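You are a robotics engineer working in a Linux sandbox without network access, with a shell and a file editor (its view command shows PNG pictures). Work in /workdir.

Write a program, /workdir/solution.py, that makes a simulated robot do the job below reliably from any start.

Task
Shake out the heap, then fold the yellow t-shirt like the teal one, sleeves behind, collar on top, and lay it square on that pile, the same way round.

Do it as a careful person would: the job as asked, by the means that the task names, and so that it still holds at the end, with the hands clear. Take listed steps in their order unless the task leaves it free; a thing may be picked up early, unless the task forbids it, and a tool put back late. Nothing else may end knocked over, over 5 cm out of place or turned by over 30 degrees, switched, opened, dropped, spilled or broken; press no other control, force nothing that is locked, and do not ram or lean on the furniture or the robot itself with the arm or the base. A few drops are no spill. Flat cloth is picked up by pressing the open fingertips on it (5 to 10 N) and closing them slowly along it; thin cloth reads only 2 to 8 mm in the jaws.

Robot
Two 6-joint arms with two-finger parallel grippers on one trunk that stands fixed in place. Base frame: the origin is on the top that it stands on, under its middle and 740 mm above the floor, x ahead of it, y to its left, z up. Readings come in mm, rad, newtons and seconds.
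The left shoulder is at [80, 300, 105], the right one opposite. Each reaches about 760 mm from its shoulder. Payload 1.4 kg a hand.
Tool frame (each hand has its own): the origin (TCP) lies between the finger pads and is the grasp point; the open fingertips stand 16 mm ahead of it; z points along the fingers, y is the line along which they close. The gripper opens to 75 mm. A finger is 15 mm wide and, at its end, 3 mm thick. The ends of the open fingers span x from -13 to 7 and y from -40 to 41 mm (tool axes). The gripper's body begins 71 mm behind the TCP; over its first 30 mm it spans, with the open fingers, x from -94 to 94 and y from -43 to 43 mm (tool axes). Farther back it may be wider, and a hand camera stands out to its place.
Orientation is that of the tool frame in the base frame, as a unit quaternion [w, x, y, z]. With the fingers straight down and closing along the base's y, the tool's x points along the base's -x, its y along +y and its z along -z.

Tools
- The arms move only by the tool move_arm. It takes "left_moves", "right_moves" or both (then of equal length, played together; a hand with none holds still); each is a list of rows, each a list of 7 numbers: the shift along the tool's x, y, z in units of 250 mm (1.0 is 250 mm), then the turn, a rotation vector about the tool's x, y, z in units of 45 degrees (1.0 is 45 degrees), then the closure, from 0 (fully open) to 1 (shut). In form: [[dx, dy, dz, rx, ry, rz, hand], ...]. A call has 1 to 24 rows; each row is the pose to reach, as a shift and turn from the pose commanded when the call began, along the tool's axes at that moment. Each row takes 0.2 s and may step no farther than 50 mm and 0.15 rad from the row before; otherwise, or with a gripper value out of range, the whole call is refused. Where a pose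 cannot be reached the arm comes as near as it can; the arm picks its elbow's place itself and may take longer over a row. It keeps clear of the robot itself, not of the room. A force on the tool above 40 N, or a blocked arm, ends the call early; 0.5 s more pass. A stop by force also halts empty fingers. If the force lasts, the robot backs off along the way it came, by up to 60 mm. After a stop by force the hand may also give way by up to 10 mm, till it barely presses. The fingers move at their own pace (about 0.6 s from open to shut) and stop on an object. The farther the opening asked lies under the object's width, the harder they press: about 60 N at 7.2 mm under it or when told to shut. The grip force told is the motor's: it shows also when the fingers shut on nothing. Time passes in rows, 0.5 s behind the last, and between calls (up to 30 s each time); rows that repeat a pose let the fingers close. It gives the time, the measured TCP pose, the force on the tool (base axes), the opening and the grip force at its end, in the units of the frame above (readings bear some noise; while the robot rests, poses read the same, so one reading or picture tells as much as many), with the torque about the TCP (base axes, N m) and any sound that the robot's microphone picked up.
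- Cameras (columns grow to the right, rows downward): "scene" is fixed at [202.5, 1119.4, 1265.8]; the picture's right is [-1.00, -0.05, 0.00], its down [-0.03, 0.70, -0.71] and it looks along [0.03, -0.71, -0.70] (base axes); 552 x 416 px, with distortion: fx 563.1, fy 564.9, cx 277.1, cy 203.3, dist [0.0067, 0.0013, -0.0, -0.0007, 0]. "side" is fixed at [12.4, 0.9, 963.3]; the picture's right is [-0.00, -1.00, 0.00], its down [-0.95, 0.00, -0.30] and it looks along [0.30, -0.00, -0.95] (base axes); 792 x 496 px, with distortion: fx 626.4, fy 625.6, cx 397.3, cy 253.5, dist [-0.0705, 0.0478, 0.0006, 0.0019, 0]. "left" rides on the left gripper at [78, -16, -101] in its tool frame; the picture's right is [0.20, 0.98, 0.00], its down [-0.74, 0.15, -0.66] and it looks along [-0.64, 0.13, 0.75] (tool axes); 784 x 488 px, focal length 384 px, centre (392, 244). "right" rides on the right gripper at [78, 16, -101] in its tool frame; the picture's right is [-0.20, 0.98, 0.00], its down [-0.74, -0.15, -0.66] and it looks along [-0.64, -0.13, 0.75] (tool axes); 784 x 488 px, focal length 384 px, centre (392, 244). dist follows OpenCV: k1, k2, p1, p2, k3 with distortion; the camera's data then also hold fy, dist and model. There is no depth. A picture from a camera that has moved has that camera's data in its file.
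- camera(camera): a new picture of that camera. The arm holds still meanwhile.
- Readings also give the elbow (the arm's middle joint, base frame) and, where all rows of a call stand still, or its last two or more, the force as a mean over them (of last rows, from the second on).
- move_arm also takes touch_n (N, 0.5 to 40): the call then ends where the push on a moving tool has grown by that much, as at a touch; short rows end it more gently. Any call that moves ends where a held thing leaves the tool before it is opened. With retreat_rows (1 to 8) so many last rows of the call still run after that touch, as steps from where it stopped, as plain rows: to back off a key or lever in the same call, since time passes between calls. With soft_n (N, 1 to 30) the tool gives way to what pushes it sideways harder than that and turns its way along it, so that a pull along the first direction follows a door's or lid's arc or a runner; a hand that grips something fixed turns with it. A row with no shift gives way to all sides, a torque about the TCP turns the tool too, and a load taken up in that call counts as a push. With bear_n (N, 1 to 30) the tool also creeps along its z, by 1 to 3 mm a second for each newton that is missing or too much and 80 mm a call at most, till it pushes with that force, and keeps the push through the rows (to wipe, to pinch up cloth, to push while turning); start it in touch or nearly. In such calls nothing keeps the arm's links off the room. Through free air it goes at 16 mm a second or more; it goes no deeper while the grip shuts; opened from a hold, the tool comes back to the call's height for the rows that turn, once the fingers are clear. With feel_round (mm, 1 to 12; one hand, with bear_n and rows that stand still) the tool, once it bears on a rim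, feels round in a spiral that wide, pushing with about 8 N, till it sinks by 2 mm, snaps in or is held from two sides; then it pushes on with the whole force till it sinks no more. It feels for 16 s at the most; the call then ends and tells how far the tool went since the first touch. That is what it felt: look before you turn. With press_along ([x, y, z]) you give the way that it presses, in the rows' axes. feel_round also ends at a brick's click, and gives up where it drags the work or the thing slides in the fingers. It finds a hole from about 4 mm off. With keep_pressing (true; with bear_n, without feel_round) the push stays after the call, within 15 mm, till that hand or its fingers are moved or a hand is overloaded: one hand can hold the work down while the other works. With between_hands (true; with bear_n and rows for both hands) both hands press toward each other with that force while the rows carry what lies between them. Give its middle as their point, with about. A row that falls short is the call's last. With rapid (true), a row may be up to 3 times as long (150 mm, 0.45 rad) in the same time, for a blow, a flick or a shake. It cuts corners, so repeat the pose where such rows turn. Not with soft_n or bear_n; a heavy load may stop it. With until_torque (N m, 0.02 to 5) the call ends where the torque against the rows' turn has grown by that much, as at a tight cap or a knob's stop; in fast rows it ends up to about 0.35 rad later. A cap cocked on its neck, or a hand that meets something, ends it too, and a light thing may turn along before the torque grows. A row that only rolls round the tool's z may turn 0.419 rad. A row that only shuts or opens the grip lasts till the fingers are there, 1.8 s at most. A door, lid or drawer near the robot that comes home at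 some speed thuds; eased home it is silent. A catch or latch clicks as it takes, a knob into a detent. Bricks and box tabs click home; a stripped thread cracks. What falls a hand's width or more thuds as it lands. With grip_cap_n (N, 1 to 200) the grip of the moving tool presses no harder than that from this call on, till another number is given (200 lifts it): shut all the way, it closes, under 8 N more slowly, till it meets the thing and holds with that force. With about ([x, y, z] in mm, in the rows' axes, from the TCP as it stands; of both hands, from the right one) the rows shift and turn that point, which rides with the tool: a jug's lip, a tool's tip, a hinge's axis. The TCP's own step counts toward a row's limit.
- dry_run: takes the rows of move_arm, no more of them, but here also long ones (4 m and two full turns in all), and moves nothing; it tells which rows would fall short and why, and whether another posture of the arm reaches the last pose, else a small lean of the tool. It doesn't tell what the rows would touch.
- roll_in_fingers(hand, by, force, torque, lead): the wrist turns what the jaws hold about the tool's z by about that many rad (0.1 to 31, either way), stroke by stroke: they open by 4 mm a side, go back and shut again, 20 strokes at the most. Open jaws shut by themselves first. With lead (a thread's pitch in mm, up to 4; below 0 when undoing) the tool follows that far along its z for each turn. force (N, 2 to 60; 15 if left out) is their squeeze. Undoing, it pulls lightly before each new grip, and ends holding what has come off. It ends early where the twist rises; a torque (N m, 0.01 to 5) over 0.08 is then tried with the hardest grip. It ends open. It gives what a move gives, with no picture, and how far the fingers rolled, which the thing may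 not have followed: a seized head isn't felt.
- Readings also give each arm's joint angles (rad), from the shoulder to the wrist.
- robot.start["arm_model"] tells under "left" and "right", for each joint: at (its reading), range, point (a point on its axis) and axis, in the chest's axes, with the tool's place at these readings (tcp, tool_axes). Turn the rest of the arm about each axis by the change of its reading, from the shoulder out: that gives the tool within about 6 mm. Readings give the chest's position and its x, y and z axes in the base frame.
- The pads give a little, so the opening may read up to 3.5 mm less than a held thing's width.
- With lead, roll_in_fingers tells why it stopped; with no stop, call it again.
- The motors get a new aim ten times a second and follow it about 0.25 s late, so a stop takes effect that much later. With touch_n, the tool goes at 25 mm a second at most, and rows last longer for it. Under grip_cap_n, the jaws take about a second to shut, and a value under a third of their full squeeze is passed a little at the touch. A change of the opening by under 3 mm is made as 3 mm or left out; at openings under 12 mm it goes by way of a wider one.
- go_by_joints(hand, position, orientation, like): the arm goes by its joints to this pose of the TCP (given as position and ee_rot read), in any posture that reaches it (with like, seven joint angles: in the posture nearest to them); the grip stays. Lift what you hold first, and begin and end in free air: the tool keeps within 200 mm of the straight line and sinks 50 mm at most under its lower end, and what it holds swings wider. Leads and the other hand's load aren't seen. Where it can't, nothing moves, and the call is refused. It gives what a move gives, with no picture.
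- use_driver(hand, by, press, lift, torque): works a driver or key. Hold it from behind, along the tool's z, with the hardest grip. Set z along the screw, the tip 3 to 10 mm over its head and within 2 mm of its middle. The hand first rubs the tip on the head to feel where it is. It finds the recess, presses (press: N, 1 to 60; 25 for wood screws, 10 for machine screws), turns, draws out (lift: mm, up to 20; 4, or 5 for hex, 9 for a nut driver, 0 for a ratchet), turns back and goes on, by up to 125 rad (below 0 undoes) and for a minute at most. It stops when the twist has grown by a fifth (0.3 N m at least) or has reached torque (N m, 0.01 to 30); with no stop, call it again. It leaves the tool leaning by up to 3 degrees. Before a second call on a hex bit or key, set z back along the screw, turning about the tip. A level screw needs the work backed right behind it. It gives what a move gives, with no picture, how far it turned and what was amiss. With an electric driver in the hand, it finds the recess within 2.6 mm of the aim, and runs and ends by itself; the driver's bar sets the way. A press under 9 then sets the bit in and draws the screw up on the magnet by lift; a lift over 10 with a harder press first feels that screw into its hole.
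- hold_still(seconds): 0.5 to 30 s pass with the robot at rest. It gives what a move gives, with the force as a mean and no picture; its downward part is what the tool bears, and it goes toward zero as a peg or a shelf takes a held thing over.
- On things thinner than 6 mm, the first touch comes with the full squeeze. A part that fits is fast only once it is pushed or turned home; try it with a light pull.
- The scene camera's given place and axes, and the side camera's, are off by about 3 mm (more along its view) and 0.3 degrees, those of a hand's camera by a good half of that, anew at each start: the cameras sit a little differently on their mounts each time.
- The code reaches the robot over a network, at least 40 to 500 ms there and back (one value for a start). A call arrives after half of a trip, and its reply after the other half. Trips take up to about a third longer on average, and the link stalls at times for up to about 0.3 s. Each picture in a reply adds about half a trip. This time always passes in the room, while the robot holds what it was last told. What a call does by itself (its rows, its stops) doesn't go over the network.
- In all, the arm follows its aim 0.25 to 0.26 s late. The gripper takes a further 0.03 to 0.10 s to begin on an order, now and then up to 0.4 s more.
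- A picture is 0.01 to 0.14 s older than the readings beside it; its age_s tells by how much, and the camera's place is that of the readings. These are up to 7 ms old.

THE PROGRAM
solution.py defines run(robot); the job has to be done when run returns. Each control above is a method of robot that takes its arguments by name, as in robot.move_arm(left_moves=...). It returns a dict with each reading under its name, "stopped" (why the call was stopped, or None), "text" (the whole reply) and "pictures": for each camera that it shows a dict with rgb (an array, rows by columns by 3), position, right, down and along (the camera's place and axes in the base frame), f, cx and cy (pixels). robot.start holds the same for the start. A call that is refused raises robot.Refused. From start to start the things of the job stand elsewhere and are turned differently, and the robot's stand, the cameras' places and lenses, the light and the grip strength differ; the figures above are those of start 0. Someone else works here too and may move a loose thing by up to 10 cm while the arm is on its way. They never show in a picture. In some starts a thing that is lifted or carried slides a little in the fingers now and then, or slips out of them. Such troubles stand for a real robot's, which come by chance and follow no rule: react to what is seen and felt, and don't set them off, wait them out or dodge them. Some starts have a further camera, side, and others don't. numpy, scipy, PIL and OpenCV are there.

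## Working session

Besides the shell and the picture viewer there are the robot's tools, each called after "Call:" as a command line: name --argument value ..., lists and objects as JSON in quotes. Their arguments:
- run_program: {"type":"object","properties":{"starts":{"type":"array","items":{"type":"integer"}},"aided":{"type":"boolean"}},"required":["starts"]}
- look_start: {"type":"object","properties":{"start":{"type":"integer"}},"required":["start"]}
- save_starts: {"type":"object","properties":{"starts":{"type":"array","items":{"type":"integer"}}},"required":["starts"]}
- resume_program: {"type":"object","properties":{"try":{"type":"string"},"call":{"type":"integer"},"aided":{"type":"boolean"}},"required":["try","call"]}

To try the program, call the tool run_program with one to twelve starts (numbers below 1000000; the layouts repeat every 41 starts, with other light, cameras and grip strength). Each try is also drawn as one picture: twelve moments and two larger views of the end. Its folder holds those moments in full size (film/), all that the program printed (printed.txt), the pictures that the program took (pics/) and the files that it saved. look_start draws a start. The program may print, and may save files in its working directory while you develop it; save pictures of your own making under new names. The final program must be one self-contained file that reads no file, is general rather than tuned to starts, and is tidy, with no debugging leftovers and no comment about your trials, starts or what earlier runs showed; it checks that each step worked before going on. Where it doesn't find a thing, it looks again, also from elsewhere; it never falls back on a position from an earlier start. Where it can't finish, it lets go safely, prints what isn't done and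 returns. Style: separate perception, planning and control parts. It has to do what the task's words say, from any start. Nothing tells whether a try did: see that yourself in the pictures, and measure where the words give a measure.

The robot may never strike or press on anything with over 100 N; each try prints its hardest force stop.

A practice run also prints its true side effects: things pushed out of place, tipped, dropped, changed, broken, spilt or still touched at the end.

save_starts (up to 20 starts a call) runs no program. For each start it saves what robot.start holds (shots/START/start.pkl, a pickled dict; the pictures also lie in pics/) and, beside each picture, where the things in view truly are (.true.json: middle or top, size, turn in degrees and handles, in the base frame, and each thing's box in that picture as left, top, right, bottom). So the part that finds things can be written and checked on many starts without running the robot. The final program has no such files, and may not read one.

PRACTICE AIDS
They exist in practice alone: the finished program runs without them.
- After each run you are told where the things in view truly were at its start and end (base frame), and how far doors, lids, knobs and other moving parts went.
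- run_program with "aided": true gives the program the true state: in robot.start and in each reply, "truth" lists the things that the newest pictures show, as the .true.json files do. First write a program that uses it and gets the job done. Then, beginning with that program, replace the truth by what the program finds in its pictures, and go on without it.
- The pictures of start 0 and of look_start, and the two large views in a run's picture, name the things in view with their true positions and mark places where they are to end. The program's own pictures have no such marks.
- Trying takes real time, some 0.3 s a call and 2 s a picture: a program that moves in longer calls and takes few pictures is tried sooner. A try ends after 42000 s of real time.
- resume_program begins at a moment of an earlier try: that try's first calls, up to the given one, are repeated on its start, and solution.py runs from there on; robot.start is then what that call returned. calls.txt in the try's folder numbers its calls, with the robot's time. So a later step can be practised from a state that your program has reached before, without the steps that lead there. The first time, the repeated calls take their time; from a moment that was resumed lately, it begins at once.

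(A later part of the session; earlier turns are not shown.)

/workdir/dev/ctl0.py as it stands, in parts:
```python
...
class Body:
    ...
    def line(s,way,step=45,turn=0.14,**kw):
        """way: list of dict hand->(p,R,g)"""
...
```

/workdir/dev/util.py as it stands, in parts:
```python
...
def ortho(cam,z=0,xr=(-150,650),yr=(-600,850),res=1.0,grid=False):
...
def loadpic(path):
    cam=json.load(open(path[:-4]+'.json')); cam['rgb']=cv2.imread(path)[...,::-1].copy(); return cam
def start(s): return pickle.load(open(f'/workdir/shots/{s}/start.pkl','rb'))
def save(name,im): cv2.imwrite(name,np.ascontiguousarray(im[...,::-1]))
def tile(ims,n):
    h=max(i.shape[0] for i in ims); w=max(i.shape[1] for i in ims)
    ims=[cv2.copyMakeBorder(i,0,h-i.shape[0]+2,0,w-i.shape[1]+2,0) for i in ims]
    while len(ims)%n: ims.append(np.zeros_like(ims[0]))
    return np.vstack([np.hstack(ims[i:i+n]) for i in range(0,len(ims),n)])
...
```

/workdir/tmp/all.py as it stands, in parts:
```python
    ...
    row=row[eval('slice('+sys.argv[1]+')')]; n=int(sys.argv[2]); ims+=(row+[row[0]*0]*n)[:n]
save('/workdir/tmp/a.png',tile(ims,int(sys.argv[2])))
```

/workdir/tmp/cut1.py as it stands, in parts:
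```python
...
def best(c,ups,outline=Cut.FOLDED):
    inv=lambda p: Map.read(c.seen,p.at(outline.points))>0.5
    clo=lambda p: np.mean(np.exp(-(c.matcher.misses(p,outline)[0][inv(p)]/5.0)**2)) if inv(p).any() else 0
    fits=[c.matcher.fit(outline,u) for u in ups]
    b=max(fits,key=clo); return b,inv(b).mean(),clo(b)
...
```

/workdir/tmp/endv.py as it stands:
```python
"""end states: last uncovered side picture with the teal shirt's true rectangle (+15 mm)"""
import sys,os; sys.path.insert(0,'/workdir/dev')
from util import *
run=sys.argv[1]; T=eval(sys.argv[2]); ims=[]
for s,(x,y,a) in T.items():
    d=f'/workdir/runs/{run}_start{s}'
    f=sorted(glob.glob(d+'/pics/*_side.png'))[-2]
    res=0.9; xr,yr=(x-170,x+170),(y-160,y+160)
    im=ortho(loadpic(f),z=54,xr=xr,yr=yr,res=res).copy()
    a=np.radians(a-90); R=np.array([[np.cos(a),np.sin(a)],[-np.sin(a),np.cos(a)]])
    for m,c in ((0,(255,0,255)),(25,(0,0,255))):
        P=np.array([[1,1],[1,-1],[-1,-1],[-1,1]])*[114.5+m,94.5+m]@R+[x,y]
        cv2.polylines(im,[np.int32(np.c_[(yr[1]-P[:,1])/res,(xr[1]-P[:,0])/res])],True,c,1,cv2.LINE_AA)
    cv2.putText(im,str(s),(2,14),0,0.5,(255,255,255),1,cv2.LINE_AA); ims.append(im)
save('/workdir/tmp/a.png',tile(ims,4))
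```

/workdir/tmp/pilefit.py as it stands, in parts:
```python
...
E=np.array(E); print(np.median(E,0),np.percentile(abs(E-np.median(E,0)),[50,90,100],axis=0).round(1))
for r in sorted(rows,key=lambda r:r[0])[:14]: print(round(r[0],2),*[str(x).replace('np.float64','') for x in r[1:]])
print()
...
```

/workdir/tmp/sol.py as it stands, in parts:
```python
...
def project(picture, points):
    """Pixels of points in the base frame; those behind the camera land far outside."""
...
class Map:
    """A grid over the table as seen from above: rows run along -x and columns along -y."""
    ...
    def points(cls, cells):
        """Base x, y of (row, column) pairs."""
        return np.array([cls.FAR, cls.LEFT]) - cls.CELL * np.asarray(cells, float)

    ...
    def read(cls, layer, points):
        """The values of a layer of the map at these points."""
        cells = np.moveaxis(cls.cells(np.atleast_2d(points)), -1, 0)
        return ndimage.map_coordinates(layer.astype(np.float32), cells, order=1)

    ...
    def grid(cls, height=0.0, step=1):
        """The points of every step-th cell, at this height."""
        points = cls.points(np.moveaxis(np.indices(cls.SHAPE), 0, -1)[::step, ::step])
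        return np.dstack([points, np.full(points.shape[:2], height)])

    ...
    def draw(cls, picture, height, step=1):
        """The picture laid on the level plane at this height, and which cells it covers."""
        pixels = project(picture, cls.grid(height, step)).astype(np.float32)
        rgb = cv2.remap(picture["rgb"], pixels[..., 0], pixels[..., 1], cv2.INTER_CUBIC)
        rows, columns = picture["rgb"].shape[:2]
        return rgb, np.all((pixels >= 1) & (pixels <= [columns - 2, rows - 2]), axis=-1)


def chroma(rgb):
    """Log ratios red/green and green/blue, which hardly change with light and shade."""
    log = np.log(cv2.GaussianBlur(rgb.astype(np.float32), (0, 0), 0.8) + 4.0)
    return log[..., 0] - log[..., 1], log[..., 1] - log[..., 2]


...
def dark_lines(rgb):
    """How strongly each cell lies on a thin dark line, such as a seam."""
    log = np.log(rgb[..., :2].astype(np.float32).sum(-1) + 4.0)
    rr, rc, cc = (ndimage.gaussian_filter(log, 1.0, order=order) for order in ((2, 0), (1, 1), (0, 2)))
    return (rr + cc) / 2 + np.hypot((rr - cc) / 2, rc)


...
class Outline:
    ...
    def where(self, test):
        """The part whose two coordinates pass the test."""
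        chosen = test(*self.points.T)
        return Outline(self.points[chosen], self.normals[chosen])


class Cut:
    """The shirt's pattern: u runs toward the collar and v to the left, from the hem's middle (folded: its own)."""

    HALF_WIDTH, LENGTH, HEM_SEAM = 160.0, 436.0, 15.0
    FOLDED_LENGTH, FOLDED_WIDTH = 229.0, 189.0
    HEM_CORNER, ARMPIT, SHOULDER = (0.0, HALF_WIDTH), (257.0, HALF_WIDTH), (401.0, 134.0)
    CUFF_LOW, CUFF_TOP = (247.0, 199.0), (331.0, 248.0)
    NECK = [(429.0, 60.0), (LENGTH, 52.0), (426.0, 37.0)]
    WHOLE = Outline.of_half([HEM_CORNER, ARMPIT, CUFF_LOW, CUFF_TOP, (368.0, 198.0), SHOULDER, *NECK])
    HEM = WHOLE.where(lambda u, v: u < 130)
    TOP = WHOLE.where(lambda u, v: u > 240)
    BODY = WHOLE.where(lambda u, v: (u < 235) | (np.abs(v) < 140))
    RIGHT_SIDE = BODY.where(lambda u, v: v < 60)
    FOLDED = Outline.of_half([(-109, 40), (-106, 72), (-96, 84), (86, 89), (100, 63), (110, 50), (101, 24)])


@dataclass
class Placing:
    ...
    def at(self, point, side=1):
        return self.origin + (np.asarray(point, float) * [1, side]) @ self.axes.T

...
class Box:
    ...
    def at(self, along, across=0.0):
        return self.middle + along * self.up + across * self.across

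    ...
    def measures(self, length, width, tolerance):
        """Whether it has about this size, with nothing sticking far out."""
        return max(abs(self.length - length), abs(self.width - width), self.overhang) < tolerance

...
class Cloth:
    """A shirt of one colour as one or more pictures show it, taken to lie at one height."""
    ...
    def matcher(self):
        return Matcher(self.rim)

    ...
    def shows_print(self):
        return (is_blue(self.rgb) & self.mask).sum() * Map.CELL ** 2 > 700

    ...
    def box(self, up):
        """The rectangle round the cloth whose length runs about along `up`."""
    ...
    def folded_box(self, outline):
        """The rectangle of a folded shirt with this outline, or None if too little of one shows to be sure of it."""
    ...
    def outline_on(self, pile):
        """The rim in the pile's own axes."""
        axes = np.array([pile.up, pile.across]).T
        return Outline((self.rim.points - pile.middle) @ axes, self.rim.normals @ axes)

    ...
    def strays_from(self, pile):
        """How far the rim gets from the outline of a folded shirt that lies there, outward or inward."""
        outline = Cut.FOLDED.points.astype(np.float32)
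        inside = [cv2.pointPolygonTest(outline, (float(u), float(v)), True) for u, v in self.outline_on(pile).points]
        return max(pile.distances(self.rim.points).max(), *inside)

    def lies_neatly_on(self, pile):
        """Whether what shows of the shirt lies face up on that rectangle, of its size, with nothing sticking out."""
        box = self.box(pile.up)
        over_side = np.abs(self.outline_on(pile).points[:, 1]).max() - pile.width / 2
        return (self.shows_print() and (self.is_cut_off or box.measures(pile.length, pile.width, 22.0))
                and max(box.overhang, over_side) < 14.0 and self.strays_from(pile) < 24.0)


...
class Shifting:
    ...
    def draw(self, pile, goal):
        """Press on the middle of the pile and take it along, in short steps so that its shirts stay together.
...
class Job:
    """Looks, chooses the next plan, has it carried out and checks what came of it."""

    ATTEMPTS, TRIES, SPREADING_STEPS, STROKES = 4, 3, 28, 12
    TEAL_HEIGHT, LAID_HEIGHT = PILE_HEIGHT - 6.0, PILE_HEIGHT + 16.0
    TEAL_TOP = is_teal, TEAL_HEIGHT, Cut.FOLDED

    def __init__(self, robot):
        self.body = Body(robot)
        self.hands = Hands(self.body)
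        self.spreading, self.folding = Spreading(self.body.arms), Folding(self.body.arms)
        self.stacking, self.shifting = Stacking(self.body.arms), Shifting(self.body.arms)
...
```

```bash
cd /workdir && ls shots | wc -l; head -c 600 runs/070_start5128/calls.txt; cat > tmp/collar.py <<'E'
import sys,os; sys.path.insert(0,'/workdir/dev'); sys.path.insert(0,'/workdir/tmp')
from util import *
import sol
from sol import Cut,Cloth
def lp(f):
    p=loadpic(f); return {k:(np.array(v) if isinstance(v,list) else v) for k,v in p.items()}
out={}
for d in sorted(glob.glob('/workdir/runs/'+sys.argv[1])):
    F=sorted(glob.glob(d+'/pics/*_side.png')); pile=None; laid=[]; res=[]
    for i,f in enumerate(F):
        if i<15: continue
        p=lp(f); t=Cloth([p],sol.is_teal,36.)
        if t.area>30000 and t.points.mean(0)[1]<200:
            if laid: res.append((pile,laid)); laid=[]
            pile=f; continue
        c=Cloth([p],sol.is_yellow,58.)
        if pile and c.found and 110<c.points.mean(0)[1]<215 and len(laid)<4: laid.append(f)
    res.append((pile,laid)); out[d]=res; print(d,[(a[-12:],[x[-12:-9] for x in b]) for a,b in res],flush=True)
pickle.dump(out,open('/workdir/tmp/laid_%s.pkl'%sys.argv[1][:3],'wb'))
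E
python3 tmp/collar.py "070*"
```

```text
60
1 2.5 s move_arm
2 3.4 s go_by_joints
3 4.2 s go_by_joints
4 4.4 s camera
5 8.5 s move_arm
6 11.0 s move_arm
7 11.2 s camera
8 15.0 s move_arm
9 15.1 s camera
10 17.8 s move_arm
11 17.9 s camera
12 21.9 s move_arm
13 24.0 s move_arm
14 24.2 s camera
15 31.5 s move_arm
16 33.8 s move_arm
17 34.0 s camera
18 37.6 s move_arm
19 40.2 s move_arm
20 40.4 s camera
21 44.2 s move_arm
22 44.4 s camera
23 47.0 s move_arm
24 47.1 s camera
25 50.8 s move_arm
26 52.9 s move_arm
27 53.0 s camera
28 60.7 s move_arm
29 62.8 s move_arm
30 63.0 s camera
31 66.2 s move_arm
32 66.4 s camera
33 68.8 s move_arm
34 /workdir/runs/070_start5101 [('180_side.png', ['190', '193', '204', '207'])]
/workdir/runs/070_start5104 [('195_side.png', ['205', '208', '219', '222'])]
/workdir/runs/070_start5107 [('192_side.png', ['202', '205', '216', '219'])]
/workdir/runs/070_start5111 [('184_side.png', ['193', '197', '207', '211']), ('400_side.png', ['409', '412', '422', '425'])]
/workdir/runs/070_start5114 [('186_side.png', ['195', '198', '210', '213'])]
/workdir/runs/070_start5117 [('182_side.png', ['192', '195', '206', '209'])]
/workdir/runs/070_start5121 [('186_side.png', ['196', '199', '211', '214'])]
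/workdir/runs/070_start5124 [('177_side.png', ['189', '193', '203', '207'])]
/workdir/runs/070_start5128 [('196_side.png', ['205', '208', '220', '223'])]
/workdir/runs/070_start5131 [('183_side.png', ['192', '196', '206', '210'])]
/workdir/runs/070_start5134 [('196_side.png', ['205', '208', '219', '222'])]
/workdir/runs/070_start5138 [('182_side.png', ['191', '194', '205', '208'])]
```

```bash
cd /workdir && cat > tmp/collar2.py <<'E'
import sys,os; sys.path.insert(0,'/workdir/dev'); sys.path.insert(0,'/workdir/tmp')
from util import *
import sol
from sol import Cut,Cloth,Placing
def lp(f):
    p=loadpic(f); return {k:(np.array(v) if isinstance(v,list) else v) for k,v in p.items()}
ims=[]
COLLAR=Cut.FOLDED.where(lambda u,v:(u>90)&(np.abs(v)<72))
for d,res in pickle.load(open('/workdir/tmp/laid_%s.pkl'%sys.argv[1],'rb')).items():
    for pf,laid in res:
        if len(laid)<4: continue
        pile=Cloth([lp(pf)],sol.is_teal,36.).folded_box(Cut.FOLDED); c=Cloth([lp(f) for f in laid[2:]],sol.is_yellow,58.)
        fit=c.matcher.fit(COLLAR,pile.up); v1=(fit.at((101,0))-pile.middle)@pile.across
        P=c.outline_on(pile).points
        whole=c.matcher.fit(Cut.FOLDED,pile.up); v2=(whole.at((101,0))-pile.middle)@pile.across
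        lines=sol.dark_lines(c.rgb); inner=sol.ndimage.binary_erosion(c.mask,iterations=3)
        # neckline: half ellipse
        t=np.linspace(-1.2,1.2,25); best=[]
        for du in np.arange(30,90,2.):
            for dv in np.arange(-50,51,2.):
                u,v=du+62*(1-np.cos(t)),dv+60*np.sin(t)
                pts=pile.middle+u[:,None]*pile.up+v[:,None]*pile.across
                best.append((sol.Map.read(lines*inner,pts).clip(0,0.03).mean(),du,dv))
        b=max(best); box=c.box(pile.up)
        print(d.split('start')[1],f'collar {-v1:.0f} ({fit.score:.2f}) whole {-v2:.0f} seam {-b[2]:.0f} u {b[1]:.0f} | side {np.abs(P[:,1]).max()-94.5:.0f} over {box.overhang:.0f} L {box.length:.0f} W {box.width:.0f} stray {c.strays_from(pile):.0f}',c.lies_neatly_on(pile))
        x,y=pile.middle; r=0.9; xr,yr=(x-150,x+140),(y-130,y+130)
        im=ortho(lp(laid[3]),z=58,xr=xr,yr=yr,res=r).copy(); px=lambda P:np.int32(np.c_[(yr[1]-P[:,1])/r,(xr[1]-P[:,0])/r])
        cv2.polylines(im,[px(np.array([pile.at(a*114.5,b_*94.5) for a,b_ in ((1,1),(1,-1),(-1,-1),(-1,1))]))],True,(255,0,255),1,cv2.LINE_AA)
        for q in px(fit.at(COLLAR.points)): cv2.circle(im,tuple(map(int,q)),1,(255,0,0),-1)
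        cv2.putText(im,d.split('start')[1],(2,14),0,0.5,(255,255,255),1,cv2.LINE_AA); ims.append(im)
save('/workdir/tmp/a.png',tile(ims,5))
E
python3 tmp/collar2.py 070
```

```text
5101 collar 3 (1.00) whole -1 seam 6 u 50 | side 8 over 3 L 233 W 193 stray 8 True
5104 collar -8 (1.00) whole -3 seam -4 u 52 | side 1 over 3 L 239 W 185 stray 12 True
5107 collar -3 (1.00) whole -1 seam -2 u 56 | side 14 over 6 L 243 W 194 stray 14 True
5111 collar -4 (1.00) whole -8 seam -2 u 54 | side 20 over 7 L 238 W 197 stray 20 False
5111 collar 15 (1.00) whole 5 seam 20 u 44 | side 4 over 6 L 233 W 187 stray 6 True
5114 collar -5 (1.00) whole 8 seam 2 u 50 | side 9 over 4 L 236 W 189 stray 13 True
5117 collar -9 (1.00) whole -6 seam -8 u 46 | side 6 over 6 L 231 W 189 stray 6 True
5121 collar -1 (1.00) whole 2 seam -2 u 56 | side 7 over 5 L 240 W 191 stray 13 True
5124 collar -12 (1.00) whole -2 seam -16 u 50 | side 12 over 4 L 243 W 194 stray 15 True
5128 collar 25 (1.00) whole 6 seam 28 u 56 | side 4 over 5 L 241 W 187 stray 15 True
5131 collar -27 (1.00) whole -9 seam -28 u 50 | side 13 over 7 L 238 W 196 stray 13 True
5134 collar -2 (1.00) whole -0 seam -0 u 42 | side 7 over 5 L 230 W 192 stray 7 True
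5138 collar -5 (1.00) whole -6 seam -2 u 52 | side 8 over 3 L 233 W 195 stray 8 True
```

View /workdir/tmp/a.png

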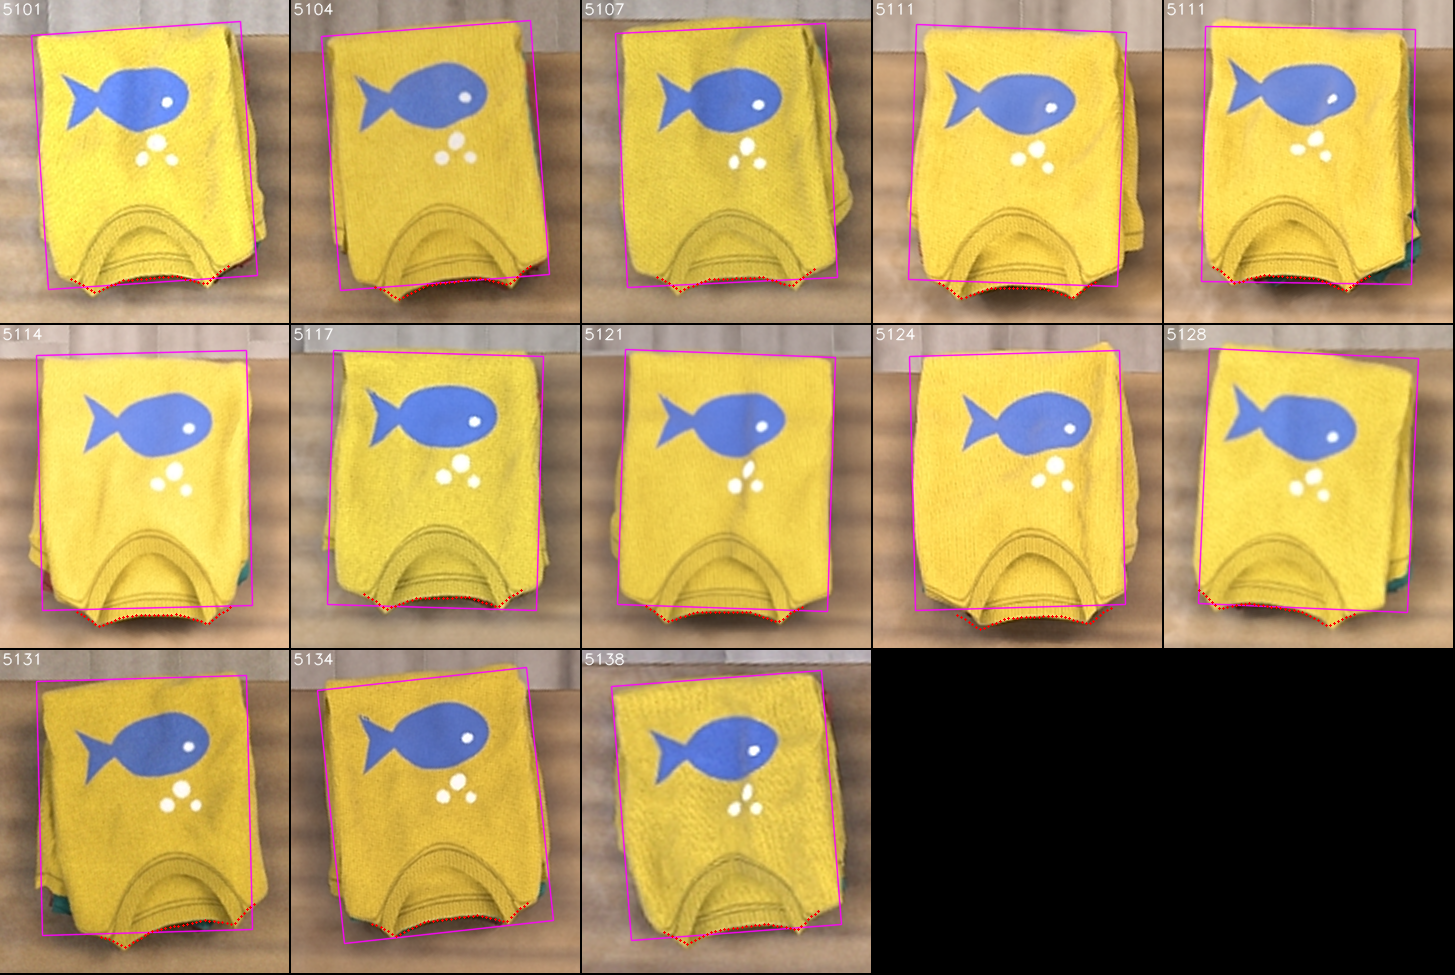

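```bash
cd /workdir && python3 - <<'E'
p='src/15_shirt.py'; s=open(p).read()
old='''(100, 63), (110, 50), (101, 24)])
'''
new='''(100, 63), (110, 50), (101, 24)])
    COLLAR = FOLDED.where(lambda u, v: (u > 90) & (np.abs(v) < 72))
'''
assert old in s; s=s.replace(old,new)
i=s.index('    def lies_neatly_on')
s=s[:i]+'''    def collar_offset(self, pile):
        """How far the collar lies off that pile's middle line."""
        collar = self.matcher.fit(Cut.COLLAR, pile.up).at(Cut.COLLAR.points).mean(0)
        return abs((collar - pile.middle) @ pile.across)

    def lies_neatly_on(self, pile):
        """Whether what shows of the shirt lies face up on that rectangle, in its shape, with nothing sticking out."""
        box = self.box(pile.up)
        over_side = np.abs(self.outline_on(pile).points[:, 1]).max() - pile.width / 2
        in_shape = box.measures(pile.length, pile.width, 22.0) and self.collar_offset(pile) < 21.0
        return (self.shows_print() and (in_shape or self.is_cut_off)
                and max(box.overhang, over_side) < 14.0 and self.strays_from(pile) < 24.0)
'''
open(p,'w').write(s)
p='src/50_job.py'; s=open(p).read()
s=s.replace("STROKES = 4, 3, 28, 12","STROKES = 5, 3, 28, 12"); open(p,'w').write(s)
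E
cat src/*.py > tmp/sol.py; awk 'length>120' tmp/sol.py; python3 tmp/collar2.py 070 | awk '{print $1,$3,$NF}' | tr '\n' ';'
```

```text
5101 3 True;5104 -8 True;5107 -3 True;5111 -4 False;5111 15 True;5114 -5 True;5117 -9 True;5121 -1 True;5124 -12 True;5128 25 False;5131 -27 False;5134 -2 True;5138 -5 True;
```

Call:
save_starts --starts '[700001,713372,726743,740114,753485,766856,780227,793598,806969,820340,833711,847082,860453,873824,887195,900566,913937,927308,940679,954050]'

```text
shots/700001: start.pkl, pics/000_scene.true.json, pics/000_right.true.json, pics/000_left.true.json, pics/000_side.true.json
shots/713372: start.pkl, pics/000_scene.true.json, pics/000_right.true.json, pics/000_left.true.json, pics/000_side.true.json
shots/726743: start.pkl, pics/000_scene.true.json, pics/000_right.true.json, pics/000_left.true.json, pics/000_side.true.json
shots/740114: start.pkl, pics/000_scene.true.json, pics/000_right.true.json, pics/000_left.true.json, pics/000_side.true.json
shots/753485: start.pkl, pics/000_scene.true.json, pics/000_right.true.json, pics/000_left.true.json, pics/000_side.true.json
shots/766856: start.pkl, pics/000_scene.true.json, pics/000_right.true.json, pics/000_left.true.json, pics/000_side.true.json
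shots/780227: start.pkl, pics/000_scene.true.json, pics/000_right.true.json, pics/000_left.true.json, pics/000_side.true.json
shots/793598: start.pkl, pics/000_scene.true.json, pics/000_right.true.json, pics/000_left.true.json, pics/000_side.true.json
shots/806969: start.pkl, pics/000_scene.true.json, pics/000_right.true.json, pics/000_left.true.json, pics/000_side.true.json
shots/820340: start.pkl, pics/000_scene.true.json, pics/000_right.true.json, pics/000_left.true.json, pics/000_side.true.json
shots/833711: start.pkl, pics/000_scene.true.json, pics/000_right.true.json, pics/000_left.true.json, pics/000_side.true.json
shots/847082: start.pkl, pics/000_scene.true.json, pics/000_right.true.json, pics/000_left.true.json, pics/000_side.true.json
shots/860453: start.pkl, pics/000_scene.true.json, pics/000_right.true.json, pics/000_left.true.json, pics/000_side.true.json
shots/873824: start.pkl, pics/000_scene.true.json, pics/000_right.true.json, pics/000_left.true.json, pics/000_side.true.json
shots/887195: start.pkl, pics/000_scene.true.json, pics/000_right.true.json, pics/000_left.true.json, pics/000_side.true.json
shots/900566: start.pkl, pics/000_scene.true.json, pics/000_right.true.json, pics/000_left.true.json, pics/000_side.true.json
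shots/913937: start.pkl, pics/000_scene.true.json, pics/000_right.true.json, pics/000_left.true.json, pics/000_side.true.json
shots/927308: start.pkl, pics/000_scene.true.json, pics/000_right.true.json, pics/000_left.true.json, pics/000_side.true.json
shots/940679: start.pkl, pics/000_scene.true.json, pics/000_right.true.json, pics/000_left.true.json, pics/000_side.true.json
shots/954050: start.pkl, pics/000_scene.true.json, pics/000_right.true.json, pics/000_left.true.json, pics/000_side.true.json
```

```bash
cd /workdir && cat > tmp/cover.py <<'E'
import sys,os; sys.path.insert(0,'/workdir/dev'); sys.path.insert(0,'/workdir/tmp')
from util import *
import sol
rows=[]
for d in glob.glob('shots/*'):
    s=int(d.split('/')[1]); p=start(s)['pictures']['side']
    H,W=p['rgb'].shape[:2]
    def frac(x0,x1,y0,y1,z):
        X,Y=np.meshgrid(np.linspace(x0,x1,30),np.linspace(y0,y1,30)); uv=sol.project(p,np.dstack([X,Y,0*X+z]))
        return np.mean((uv[...,0]>2)&(uv[...,0]<W-2)&(uv[...,1]>2)&(uv[...,1]<H-2))
    c=sol.Cloth([p],sol.is_yellow,20.); t=sol.Cloth([p],sol.is_teal,36.)
    rgb,seen=sol.Map.draw(p,0.); g=sol.Map.grid(); tab=seen&(g[...,0]>150)&(g[...,0]<500)&(g[...,1]>60)&(g[...,1]<180)
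    r,y=sol.chroma(rgb); k=y-0.6*r
    rows.append((round(frac(280,535,50,270,58),2),round(frac(130,560,-240,230,0),2),s,np.round(p['position']).astype(int).tolist(),round(p['f']),(W,H),round(float(np.percentile(k[tab],99)),2),round(float(np.percentile(k[sol.ndimage.binary_erosion(c.mask,iterations=5)],10)),2) if c.found else None, round(p['f']/np.linalg.norm(p['position']-[330,0,0]),2),int(rgb[tab].mean())))
rows.sort()
for r in rows[:12]: print(r)
print()
for r in sorted(rows,key=lambda r:r[1])[:6]: print(r)
print()
for r in sorted(rows,key=lambda r:-r[6])[:5]: print(r)
print()
for r in sorted(rows,key=lambda r:r[7] or 0)[:5]: print(r)
print()
for r in sorted(rows,key=lambda r:r[8])[:4]: print(r)
E
python3 tmp/cover.py | sed 's/np.float64//g'
```

```text
((0.66), (0.91), 38, [488, 178, 928], 626, (792, 496), 0.2, 0.64, (0.65), 118)
((0.99), (1.0), 31, [351, 71, 981], 495, (792, 496), 0.18, 0.62, (0.5), 119)
((1.0), (0.92), 5, [412, -107, 964], 626, (792, 496), 0.19, 0.67, (0.64), 114)
((1.0), (0.98), 887195, [57, -217, 949], 626, (792, 496), 0.18, 0.66, (0.62), 98)
((1.0), (1.0), 0, [12, 1, 963], 626, (792, 496), 0.19, 0.66, (0.62), 129)
((1.0), (1.0), 1, [332, 97, 980], 447, (792, 496), 0.17, 0.63, (0.45), 115)
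((1.0), (1.0), 2, [263, 56, 996], 607, (792, 496), 0.15, 0.69, (0.61), 118)
((1.0), (1.0), 3, [106, 137, 978], 597, (792, 496), 0.16, 0.63, (0.59), 127)
((1.0), (1.0), 4, [221, -111, 985], 626, (792, 496), 0.19, 0.69, (0.63), 128)
((1.0), (1.0), 6, [242, -116, 984], 626, (792, 496), 0.21, 0.71, (0.63), 138)
((1.0), (1.0), 7, [328, 180, 969], 453, (792, 496), 0.17, 0.61, (0.46), 126)
((1.0), (1.0), 8, [127, 156, 975], 562, (792, 496), 0.14, 0.62, (0.56), 122)

((0.66), (0.91), 38, [488, 178, 928], 626, (792, 496), 0.2, 0.64, (0.65), 118)
((1.0), (0.92), 5, [412, -107, 964], 626, (792, 496), 0.19, 0.67, (0.64), 114)
((1.0), (0.98), 887195, [57, -217, 949], 626, (792, 496), 0.18, 0.66, (0.62), 98)
((0.99), (1.0), 31, [351, 71, 981], 495, (792, 496), 0.18, 0.62, (0.5), 119)
((1.0), (1.0), 0, [12, 1, 963], 626, (792, 496), 0.19, 0.66, (0.62), 129)
((1.0), (1.0), 1, [332, 97, 980], 447, (792, 496), 0.17, 0.63, (0.45), 115)

((1.0), (1.0), 28, [82, 32, 974], 626, (792, 496), 0.26, 0.76, (0.62), 125)
((1.0), (1.0), 82, [253, -156, 982], 486, (792, 496), 0.26, 0.71, (0.49), 144)
((1.0), (1.0), 123, [197, -148, 983], 626, (792, 496), 0.24, 0.71, (0.62), 115)
((1.0), (1.0), 123456, [296, -167, 974], 537, (792, 496), 0.24, 0.72, (0.54), 133)
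((1.0), (1.0), 21, [6, 106, 943], 626, (792, 496), 0.22, 0.71, (0.62), 139)

((1.0), (1.0), 22, [-53, 8, 926], 626, (792, 496), 0.12, 0.59, (0.62), 130)
((1.0), (1.0), 1003, [122, 127, 981], 595, (792, 496), 0.13, 0.6, (0.59), 133)
((1.0), (1.0), 7, [328, 180, 969], 453, (792, 496), 0.17, 0.61, (0.46), 126)
((1.0), (1.0), 26, [108, 44, 986], 582, (792, 496), 0.15, 0.61, (0.58), 142)
((0.99), (1.0), 31, [351, 71, 981], 495, (792, 496), 0.18, 0.62, (0.5), 119)

((1.0), (1.0), 1, [332, 97, 980], 447, (792, 496), 0.17, 0.63, (0.45), 115)
((1.0), (1.0), 18, [277, 89, 991], 451, (792, 496), 0.18, 0.64, (0.45), 144)
((1.0), (1.0), 860453, [229, -103, 988], 445, (792, 496), 0.2, 0.66, (0.45), 123)
((1.0), (1.0), 7, [328, 180, 969], 453, (792, 496), 0.17, 0.61, (0.46), 126)
```

```bash
cd /workdir && cat src/*.py > solution.py && python3 -m py_compile solution.py && cp -r src old/src_071 && python3 -c "
print([(s,s%41) for s in (887195,860453,6150,6152,6155,6158,6161,6165,6169,6172,6175,6182)])"
```

```text
[(887195, 37), (860453, 27), (6150, 0), (6152, 2), (6155, 5), (6158, 8), (6161, 11), (6165, 15), (6169, 19), (6172, 22), (6175, 25), (6182, 32)]
```

Call:
run_program --starts '[887195,860453,6150,6152,6155,6158,6161,6165,6169,6172,6175,6182]'

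```text
start 887195: the program ran to its end; ended at 573 s after 241 calls; force stops 0; side effects: none; picture: runs/072_start887195/film.png
truly, at the start (base frame, mm): yellow t-shirt middle [333.0, -121.0, 32.0], its own corners (two of the hem, then the upper outer ends) [[254.0, -125.0, 1.0], [326.0, -116.0, 1.0], [382.0, -219.0, 1.0], [278.0, -44.0, 1.0]], the middle of its top edge [417.0, -143.0, 5.0], 20% lying open; folded red t-shirt middle [204.0, 522.0, 10.0], turned 101.0 degrees; folded teal t-shirt middle [203.0, 531.0, 31.0], turned 104.0 degrees
truly, at the end (base frame, mm): yellow t-shirt middle [235.0, 549.0, 53.0], its own corners (two of the hem, then the upper outer ends) [[168.0, 433.0, 46.0], [125.0, 601.0, 44.0], [224.0, 558.0, 48.0], [204.0, 521.0, 47.0]], the middle of its top edge [129.0, 504.0, 43.0], 29% lying open; folded teal t-shirt middle [227.0, 535.0, 31.0], turned 109.0 degrees; folded red t-shirt middle [223.0, 531.0, 10.0], turned 109.0 degrees; linen press plug middle [-172.0, 600.0, 220.0], turned -90.0 degrees; iron cord middle [-226.0, 650.0, 176.0]; linen press cord middle [-246.0, 508.0, 134.0]
The yellow t-shirt lies folded on the pile.

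start 860453: the program ran to its end; ended at 614 s after 245 calls; force stops 0; side effects: none; picture: runs/072_start860453/film.png
truly, at the start (base frame, mm): yellow t-shirt middle [333.0, -221.0, 32.0], its own corners (two of the hem, then the upper outer ends) [[254.0, -225.0, 1.0], [326.0, -216.0, 1.0], [382.0, -319.0, 1.0], [278.0, -144.0, 1.0]], the middle of its top edge [417.0, -243.0, 5.0], 20% lying open; folded teal t-shirt middle [333.0, 407.0, 31.0], turned 116.0 degrees; folded red t-shirt middle [337.0, 407.0, 10.0], turned 113.0 degrees
truly, at the end (base frame, mm): yellow t-shirt middle [344.0, 421.0, 54.0], its own corners (two of the hem, then the upper outer ends) [[289.0, 323.0, 46.0], [236.0, 442.0, 46.0], [323.0, 384.0, 70.0], [305.0, 378.0, 62.0]], the middle of its top edge [248.0, 352.0, 43.0], 28% lying open; folded teal t-shirt middle [331.0, 414.0, 31.0], turned 121.0 degrees; folded red t-shirt middle [334.0, 410.0, 10.0], turned 117.0 degrees; linen press plug middle [-172.0, 500.0, 220.0], turned -90.0 degrees; iron plug middle [-172.0, 500.0, 340.0], turned -90.0 degrees; iron cord middle [-226.0, 550.0, 176.0]
The yellow t-shirt lies folded on the pile.

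start 6150: the program ran to its end; ended at 574 s after 263 calls; force stops 0; side effects: none; picture: runs/072_start6150/film.png
truly, at the start (base frame, mm): yellow t-shirt middle [327.0, -139.0, 32.0], its own corners (two of the hem, then the upper outer ends) [[406.0, -135.0, 1.0], [334.0, -144.0, 1.0], [278.0, -41.0, 1.0], [382.0, -216.0, 1.0]], the middle of its top edge [243.0, -117.0, 5.0], 21% lying open; folded teal t-shirt middle [245.0, 495.0, 31.0], turned 94.0 degrees; folded red t-shirt middle [244.0, 490.0, 10.0], turned 91.0 degrees
truly, at the end (base frame, mm): yellow t-shirt middle [277.0, 500.0, 55.0], its own corners (two of the hem, then the upper outer ends) [[213.0, 444.0, 45.0], [179.0, 566.0, 46.0], [207.0, 488.0, 50.0], [248.0, 448.0, 54.0]], the middle of its top edge [158.0, 490.0, 43.0], 28% lying open; folded teal t-shirt middle [259.0, 496.0, 31.0], turned 99.0 degrees; folded red t-shirt middle [256.0, 487.0, 10.0], turned 98.0 degrees
The yellow t-shirt lies folded on the pile.

start 6152: the program ran to its end; ended at 540 s after 248 calls; force stops 0; side effects: none; picture: runs/072_start6152/film.png
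truly, at the start (base frame, mm): yellow t-shirt middle [327.0, -139.0, 32.0], its own corners (two of the hem, then the upper outer ends) [[406.0, -135.0, 1.0], [334.0, -144.0, 1.0], [278.0, -41.0, 1.0], [382.0, -216.0, 1.0]], the middle of its top edge [243.0, -117.0, 5.0], 21% lying open; folded teal t-shirt middle [244.0, 514.0, 31.0], turned 95.0 degrees; folded red t-shirt middle [243.0, 508.0, 10.0], turned 92.0 degrees
truly, at the end (base frame, mm): yellow t-shirt middle [265.0, 522.0, 53.0], its own corners (two of the hem, then the upper outer ends) [[174.0, 447.0, 46.0], [164.0, 573.0, 45.0], [220.0, 531.0, 56.0], [218.0, 476.0, 61.0]], the middle of its top edge [152.0, 495.0, 43.0], 28% lying open; folded teal t-shirt middle [256.0, 512.0, 31.0], turned 103.0 degrees; folded red t-shirt middle [252.0, 502.0, 10.0], turned 100.0 degrees
The yellow t-shirt lies folded on the pile.

start 6155: the program ran to its end; ended at 554 s after 268 calls; force stops 0; side effects: none; picture: runs/072_start6155/film.png
truly, at the start (base frame, mm): yellow t-shirt middle [333.0, -121.0, 32.0], its own corners (two of the hem, then the upper outer ends) [[254.0, -125.0, 1.0], [326.0, -116.0, 1.0], [382.0, -219.0, 1.0], [278.0, -44.0, 1.0]], the middle of its top edge [417.0, -143.0, 5.0], 20% lying open; folded red t-shirt middle [217.0, 500.0, 10.0], turned 90.0 degrees; folded teal t-shirt middle [216.0, 504.0, 31.0], turned 93.0 degrees
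truly, at the end (base frame, mm): yellow t-shirt middle [221.0, 513.0, 53.0], its own corners (two of the hem, then the upper outer ends) [[141.0, 432.0, 46.0], [115.0, 575.0, 49.0], [169.0, 538.0, 57.0], [169.0, 520.0, 57.0]], the middle of its top edge [106.0, 485.0, 40.0], 29% lying open; folded teal t-shirt middle [223.0, 504.0, 31.0], turned 103.0 degrees; folded red t-shirt middle [220.0, 494.0, 10.0], turned 100.0 degrees; iron cord middle [-226.0, 650.0, 176.0]; linen press cord middle [-246.0, 508.0, 134.0]
The yellow t-shirt lies folded on the pile.

start 6158: the program ran to its end; ended at 615 s after 248 calls; force stops 0; side effects: none; picture: runs/072_start6158/film.png
truly, at the start (base frame, mm): yellow t-shirt middle [333.0, -221.0, 32.0], its own corners (two of the hem, then the upper outer ends) [[254.0, -225.0, 1.0], [326.0, -216.0, 1.0], [382.0, -319.0, 1.0], [278.0, -144.0, 1.0]], the middle of its top edge [417.0, -243.0, 5.0], 20% lying open; folded teal t-shirt middle [300.0, 417.0, 31.0], turned 68.0 degrees; folded red t-shirt middle [301.0, 409.0, 10.0], turned 66.0 degrees
truly, at the end (base frame, mm): yellow t-shirt middle [315.0, 403.0, 54.0], its own corners (two of the hem, then the upper outer ends) [[210.0, 375.0, 49.0], [252.0, 499.0, 47.0], [267.0, 451.0, 49.0], [278.0, 423.0, 47.0]], the middle of its top edge [191.0, 424.0, 43.0], 29% lying open; folded teal t-shirt middle [300.0, 403.0, 31.0], turned 74.0 degrees; folded red t-shirt middle [301.0, 401.0, 10.0], turned 73.0 degrees; iron cord middle [-226.0, 550.0, 176.0]
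The yellow t-shirt lies folded on the pile.

start 6161: the program ran to its end; ended at 570 s after 254 calls; force stops 0; side effects: none; picture: runs/072_start6161/film.png
truly, at the start (base frame, mm): yellow t-shirt middle [327.0, -239.0, 32.0], its own corners (two of the hem, then the upper outer ends) [[406.0, -235.0, 1.0], [334.0, -244.0, 1.0], [278.0, -141.0, 1.0], [382.0, -316.0, 1.0]], the middle of its top edge [243.0, -217.0, 5.0], 21% lying open; folded teal t-shirt middle [283.0, 356.0, 31.0], turned 108.0 degrees; folded red t-shirt middle [285.0, 350.0, 10.0], turned 106.0 degrees
truly, at the end (base frame, mm): yellow t-shirt middle [300.0, 363.0, 54.0], its own corners (two of the hem, then the upper outer ends) [[243.0, 264.0, 47.0], [202.0, 389.0, 43.0], [248.0, 400.0, 54.0], [280.0, 343.0, 46.0]], the middle of its top edge [192.0, 320.0, 43.0], 28% lying open; folded teal t-shirt middle [286.0, 361.0, 31.0], turned 111.0 degrees; folded red t-shirt middle [290.0, 354.0, 10.0], turned 112.0 degrees; linen press plug middle [-172.0, 500.0, 220.0], turned -90.0 degrees; iron cord middle [-226.0, 550.0, 176.0]
The yellow t-shirt lies folded on the pile.

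start 6165: the program ran to its end; ended at 547 s after 249 calls; force stops 0; side effects: none; picture: runs/072_start6165/film.png
truly, at the start (base frame, mm): yellow t-shirt middle [327.0, -239.0, 32.0], its own corners (two of the hem, then the upper outer ends) [[406.0, -235.0, 1.0], [334.0, -244.0, 1.0], [278.0, -141.0, 1.0], [382.0, -316.0, 1.0]], the middle of its top edge [243.0, -217.0, 5.0], 21% lying open; folded teal t-shirt middle [267.0, 451.0, 31.0], turned 102.0 degrees; folded red t-shirt middle [267.0, 442.0, 10.0], turned 99.0 degrees
truly, at the end (base frame, mm): yellow t-shirt middle [287.0, 455.0, 54.0], its own corners (two of the hem, then the upper outer ends) [[230.0, 350.0, 43.0], [174.0, 491.0, 43.0], [241.0, 453.0, 61.0], [235.0, 442.0, 58.0]], the middle of its top edge [175.0, 422.0, 43.0], 29% lying open; folded teal t-shirt middle [273.0, 446.0, 31.0], turned 108.0 degrees; folded red t-shirt middle [272.0, 443.0, 10.0], turned 108.0 degrees
The yellow t-shirt lies folded on the pile.

start 6169: the program ran to its end; ended at 583 s after 252 calls; force stops 0; side effects: none; picture: runs/072_start6169/film.png
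truly, at the start (base frame, mm): yellow t-shirt middle [333.0, -121.0, 32.0], its own corners (two of the hem, then the upper outer ends) [[254.0, -125.0, 1.0], [326.0, -116.0, 1.0], [382.0, -219.0, 1.0], [278.0, -44.0, 1.0]], the middle of its top edge [417.0, -143.0, 5.0], 20% lying open; folded red t-shirt middle [218.0, 528.0, 10.0], turned 109.0 degrees; folded teal t-shirt middle [216.0, 532.0, 31.0], turned 112.0 degrees
truly, at the end (base frame, mm): yellow t-shirt middle [234.0, 538.0, 54.0], its own corners (two of the hem, then the upper outer ends) [[177.0, 446.0, 45.0], [124.0, 563.0, 46.0], [221.0, 502.0, 66.0], [186.0, 530.0, 60.0]], the middle of its top edge [120.0, 500.0, 43.0], 28% lying open; folded teal t-shirt middle [224.0, 530.0, 31.0], turned 119.0 degrees; folded red t-shirt middle [226.0, 530.0, 10.0], turned 116.0 degrees; linen press cord middle [-246.0, 508.0, 134.0]
The yellow t-shirt lies folded on the pile.

start 6172: the program ran to its end; ended at 531 s after 230 calls; force stops 0; side effects: none; picture: runs/072_start6172/film.png
truly, at the start (base frame, mm): yellow t-shirt middle [327.0, -239.0, 32.0], its own corners (two of the hem, then the upper outer ends) [[406.0, -235.0, 1.0], [334.0, -244.0, 1.0], [278.0, -141.0, 1.0], [382.0, -316.0, 1.0]], the middle of its top edge [243.0, -217.0, 5.0], 21% lying open; folded teal t-shirt middle [337.0, 322.0, 31.0], turned 117.0 degrees; folded red t-shirt middle [340.0, 322.0, 10.0], turned 114.0 degrees
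truly, at the end (base frame, mm): yellow t-shirt middle [345.0, 319.0, 55.0], its own corners (two of the hem, then the upper outer ends) [[277.0, 233.0, 43.0], [255.0, 351.0, 46.0], [294.0, 329.0, 57.0], [301.0, 314.0, 49.0]], the middle of its top edge [222.0, 286.0, 43.0], 29% lying open; folded teal t-shirt middle [336.0, 315.0, 31.0], turned 104.0 degrees; folded red t-shirt middle [336.0, 303.0, 10.0], turned 99.0 degrees
The yellow t-shirt lies folded on the pile.

start 6175: the program ran to its end; ended at 483 s after 231 calls; force stops 0; side effects: none; picture: runs/072_start6175/film.png
truly, at the start (base frame, mm): yellow t-shirt middle [333.0, -221.0, 32.0], its own corners (two of the hem, then the upper outer ends) [[254.0, -225.0, 1.0], [326.0, -216.0, 1.0], [382.0, -319.0, 1.0], [278.0, -144.0, 1.0]], the middle of its top edge [417.0, -243.0, 5.0], 20% lying open; folded teal t-shirt middle [260.0, 313.0, 31.0], turned 97.0 degrees; folded red t-shirt middle [260.0, 306.0, 10.0], turned 94.0 degrees
truly, at the end (base frame, mm): yellow t-shirt middle [278.0, 321.0, 54.0], its own corners (two of the hem, then the upper outer ends) [[197.0, 247.0, 51.0], [193.0, 358.0, 44.0], [240.0, 318.0, 55.0], [240.0, 352.0, 53.0]], the middle of its top edge [154.0, 299.0, 43.0], 28% lying open; folded teal t-shirt middle [265.0, 321.0, 31.0], turned 98.0 degrees; folded red t-shirt middle [266.0, 305.0, 10.0], turned 98.0 degrees
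The yellow t-shirt lies folded on the pile.

start 6182: the program ran to its end; ended at 500 s after 229 calls; force stops 0; side effects: none; picture: runs/072_start6182/film.png
truly, at the start (base frame, mm): yellow t-shirt middle [333.0, -221.0, 32.0], its own corners (two of the hem, then the upper outer ends) [[254.0, -225.0, 1.0], [326.0, -216.0, 1.0], [382.0, -319.0, 1.0], [278.0, -144.0, 1.0]], the middle of its top edge [417.0, -243.0, 5.0], 20% lying open; folded teal t-shirt middle [277.0, 357.0, 31.0], turned 96.0 degrees; folded red t-shirt middle [277.0, 351.0, 10.0], turned 93.0 degrees
truly, at the end (base frame, mm): yellow t-shirt middle [299.0, 355.0, 53.0], its own corners (two of the hem, then the upper outer ends) [[225.0, 298.0, 46.0], [198.0, 420.0, 48.0], [245.0, 396.0, 48.0], [288.0, 329.0, 46.0]], the middle of its top edge [174.0, 338.0, 43.0], 29% lying open; folded teal t-shirt middle [288.0, 351.0, 31.0], turned 95.0 degrees; folded red t-shirt middle [288.0, 343.0, 10.0], turned 93.0 degrees; linen press plug middle [-172.0, 500.0, 220.0], turned -90.0 degrees; iron cord middle [-226.0, 550.0, 176.0]
The yellow t-shirt lies folded on the pile.
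```

```bash
cd /workdir && python3 - <<'E'
import numpy as np
D={887195:((227,535,109),(235,549),[[168,433],[125,601]],(129,504),(203,531,104),(204,522,101),(223,531,109)),
860453:((331,414,121),(344,421),[[289,323],[236,442]],(248,352),(333,407,116),(337,407,113),(334,410,117)),
6150:((259,496,99),(277,500),[[213,444],[179,566]],(158,490),(245,495,94),(244,490,91),(256,487,98)),
6152:((256,512,103),(265,522),[[174,447],[164,573]],(152,495),(244,514,95),(243,508,92),(252,502,100)),
6155:((223,504,103),(221,513),[[141,432],[115,575]],(106,485),(216,504,93),(217,500,90),(220,494,100)),
6158:((300,403,74),(315,403),[[210,375],[252,499]],(191,424),(300,417,68),(301,409,66),(301,401,73)),
6161:((286,361,111),(300,363),[[243,264],[202,389]],(192,320),(283,356,108),(285,350,106),(290,354,112)),
6165:((273,446,108),(287,455),[[230,350],[174,491]],(175,422),(267,451,102),(267,442,99),(272,443,108)),
6169:((224,530,119),(234,538),[[177,446],[124,563]],(120,500),(216,532,112),(218,528,109),(226,530,116)),
6172:((336,315,104),(345,319),[[277,233],[255,351]],(222,286),(337,322,117),(340,322,114),(336,303,99)),
6175:((265,321,98),(278,321),[[197,247],[193,358]],(154,299),(260,313,97),(260,306,94),(266,305,98)),
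6182:((288,351,95),(299,355),[[225,298],[198,420]],(174,338),(277,357,96),(277,351,93),(288,343,93))}
for s,(t,y,h,n,t0,r0,r) in D.items():
    a=np.radians(t[2]-90); R=np.array([[np.cos(a),np.sin(a)],[-np.sin(a),np.cos(a)]]); f=lambda p:((np.array(p)-t[:2])@R.T).round().astype(int).tolist()
    print(s,'mid',f(y),'hem',f(h),'neck',f(n),'teal moved',round(np.hypot(t[0]-t0[0],t[1]-t0[1])),t[2]-t0[2],'red',round(np.hypot(r[0]-r0[0],r[1]-r0[1])),r[2]-r0[2])
open('tmp/T.txt','w').write(str({s:v[0] for s,v in D.items()}))
E
python3 tmp/endv.py 072 "$(cat tmp/T.txt)"; cp tmp/a.png tmp/b.png; python3 tmp/collar.py "072*" >/dev/null; python3 tmp/collar2.py 072
```

```text
887195 mid [12, 11] hem [[-89, -77], [-75, 96]] neck [-103, 3] teal moved 24 5 red 21 8
860453 mid [15, -1] hem [[-83, -56], [-67, 73]] neck [-103, -10] teal moved 7 5 red 4 4
6150 mid [18, 1] hem [[-54, -44], [-68, 82]] neck [-101, 10] teal moved 14 5 red 12 7
6152 mid [11, 8] hem [[-95, -45], [-76, 80]] neck [-105, 7] teal moved 12 8 red 11 8
6155 mid [0, 9] hem [[-96, -52], [-89, 93]] neck [-118, 8] teal moved 7 10 red 7 10
6158 mid [14, 4] hem [[-79, -52], [-73, 79]] neck [-111, -10] teal moved 14 6 red 8 7
6161 mid [14, -3] hem [[-75, -75], [-68, 56]] neck [-102, -5] teal moved 6 3 red 6 6
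6165 mid [16, 4] hem [[-71, -78], [-80, 73]] neck [-101, 7] teal moved 8 6 red 5 9
6169 mid [13, 2] hem [[-82, -51], [-71, 77]] neck [-106, 24] teal moved 8 7 red 8 7
6172 mid [10, 2] hem [[-77, -65], [-70, 55]] neck [-118, -1] teal moved 7 -13 red 19 -15
6175 mid [13, -2] hem [[-78, -64], [-66, 47]] neck [-113, -6] teal moved 9 1 red 6 4
6182 mid [11, 3] hem [[-67, -47], [-84, 77]] neck [-115, -3] teal moved 13 -1 red 14 0
6150 collar 4 (1.00) whole 1 seam 4 u 44 | side 3 over 5 L 233 W 185 stray 11 True
6152 collar -0 (1.00) whole 3 seam 8 u 40 | side 1 over 1 L 225 W 184 stray 6 True
6155 collar -0 (1.00) whole 6 seam -0 u 60 | side 9 over 4 L 235 W 186 stray 14 True
6158 collar -14 (1.00) whole 1 seam -14 u 48 | side 8 over 7 L 237 W 188 stray 11 True
6161 collar -5 (1.00) whole -9 seam -6 u 46 | side 8 over 3 L 228 W 186 stray 8 True
6165 collar -1 (1.00) whole -1 seam 2 u 44 | side 9 over 8 L 229 W 188 stray 9 True
6169 collar 20 (1.00) whole 11 seam 20 u 50 | side 4 over 5 L 231 W 183 stray 10 True
6172 collar -2 (1.00) whole -0 seam 4 u 54 | side 0 over 5 L 237 W 182 stray 12 True
6175 collar -9 (1.00) whole -3 seam 2 u 44 | side 2 over 3 L 237 W 182 stray 13 True
6182 collar -4 (1.00) whole 4 seam -10 u 52 | side 4 over 2 L 239 W 190 stray 10 True
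860453 collar -14 (1.00) whole -5 seam -12 u 46 | side 3 over 5 L 230 W 184 stray 11 True
887195 collar -9 (1.00) whole -0 seam -4 u 46 | side 7 over 6 L 233 W 190 stray 7 True
```

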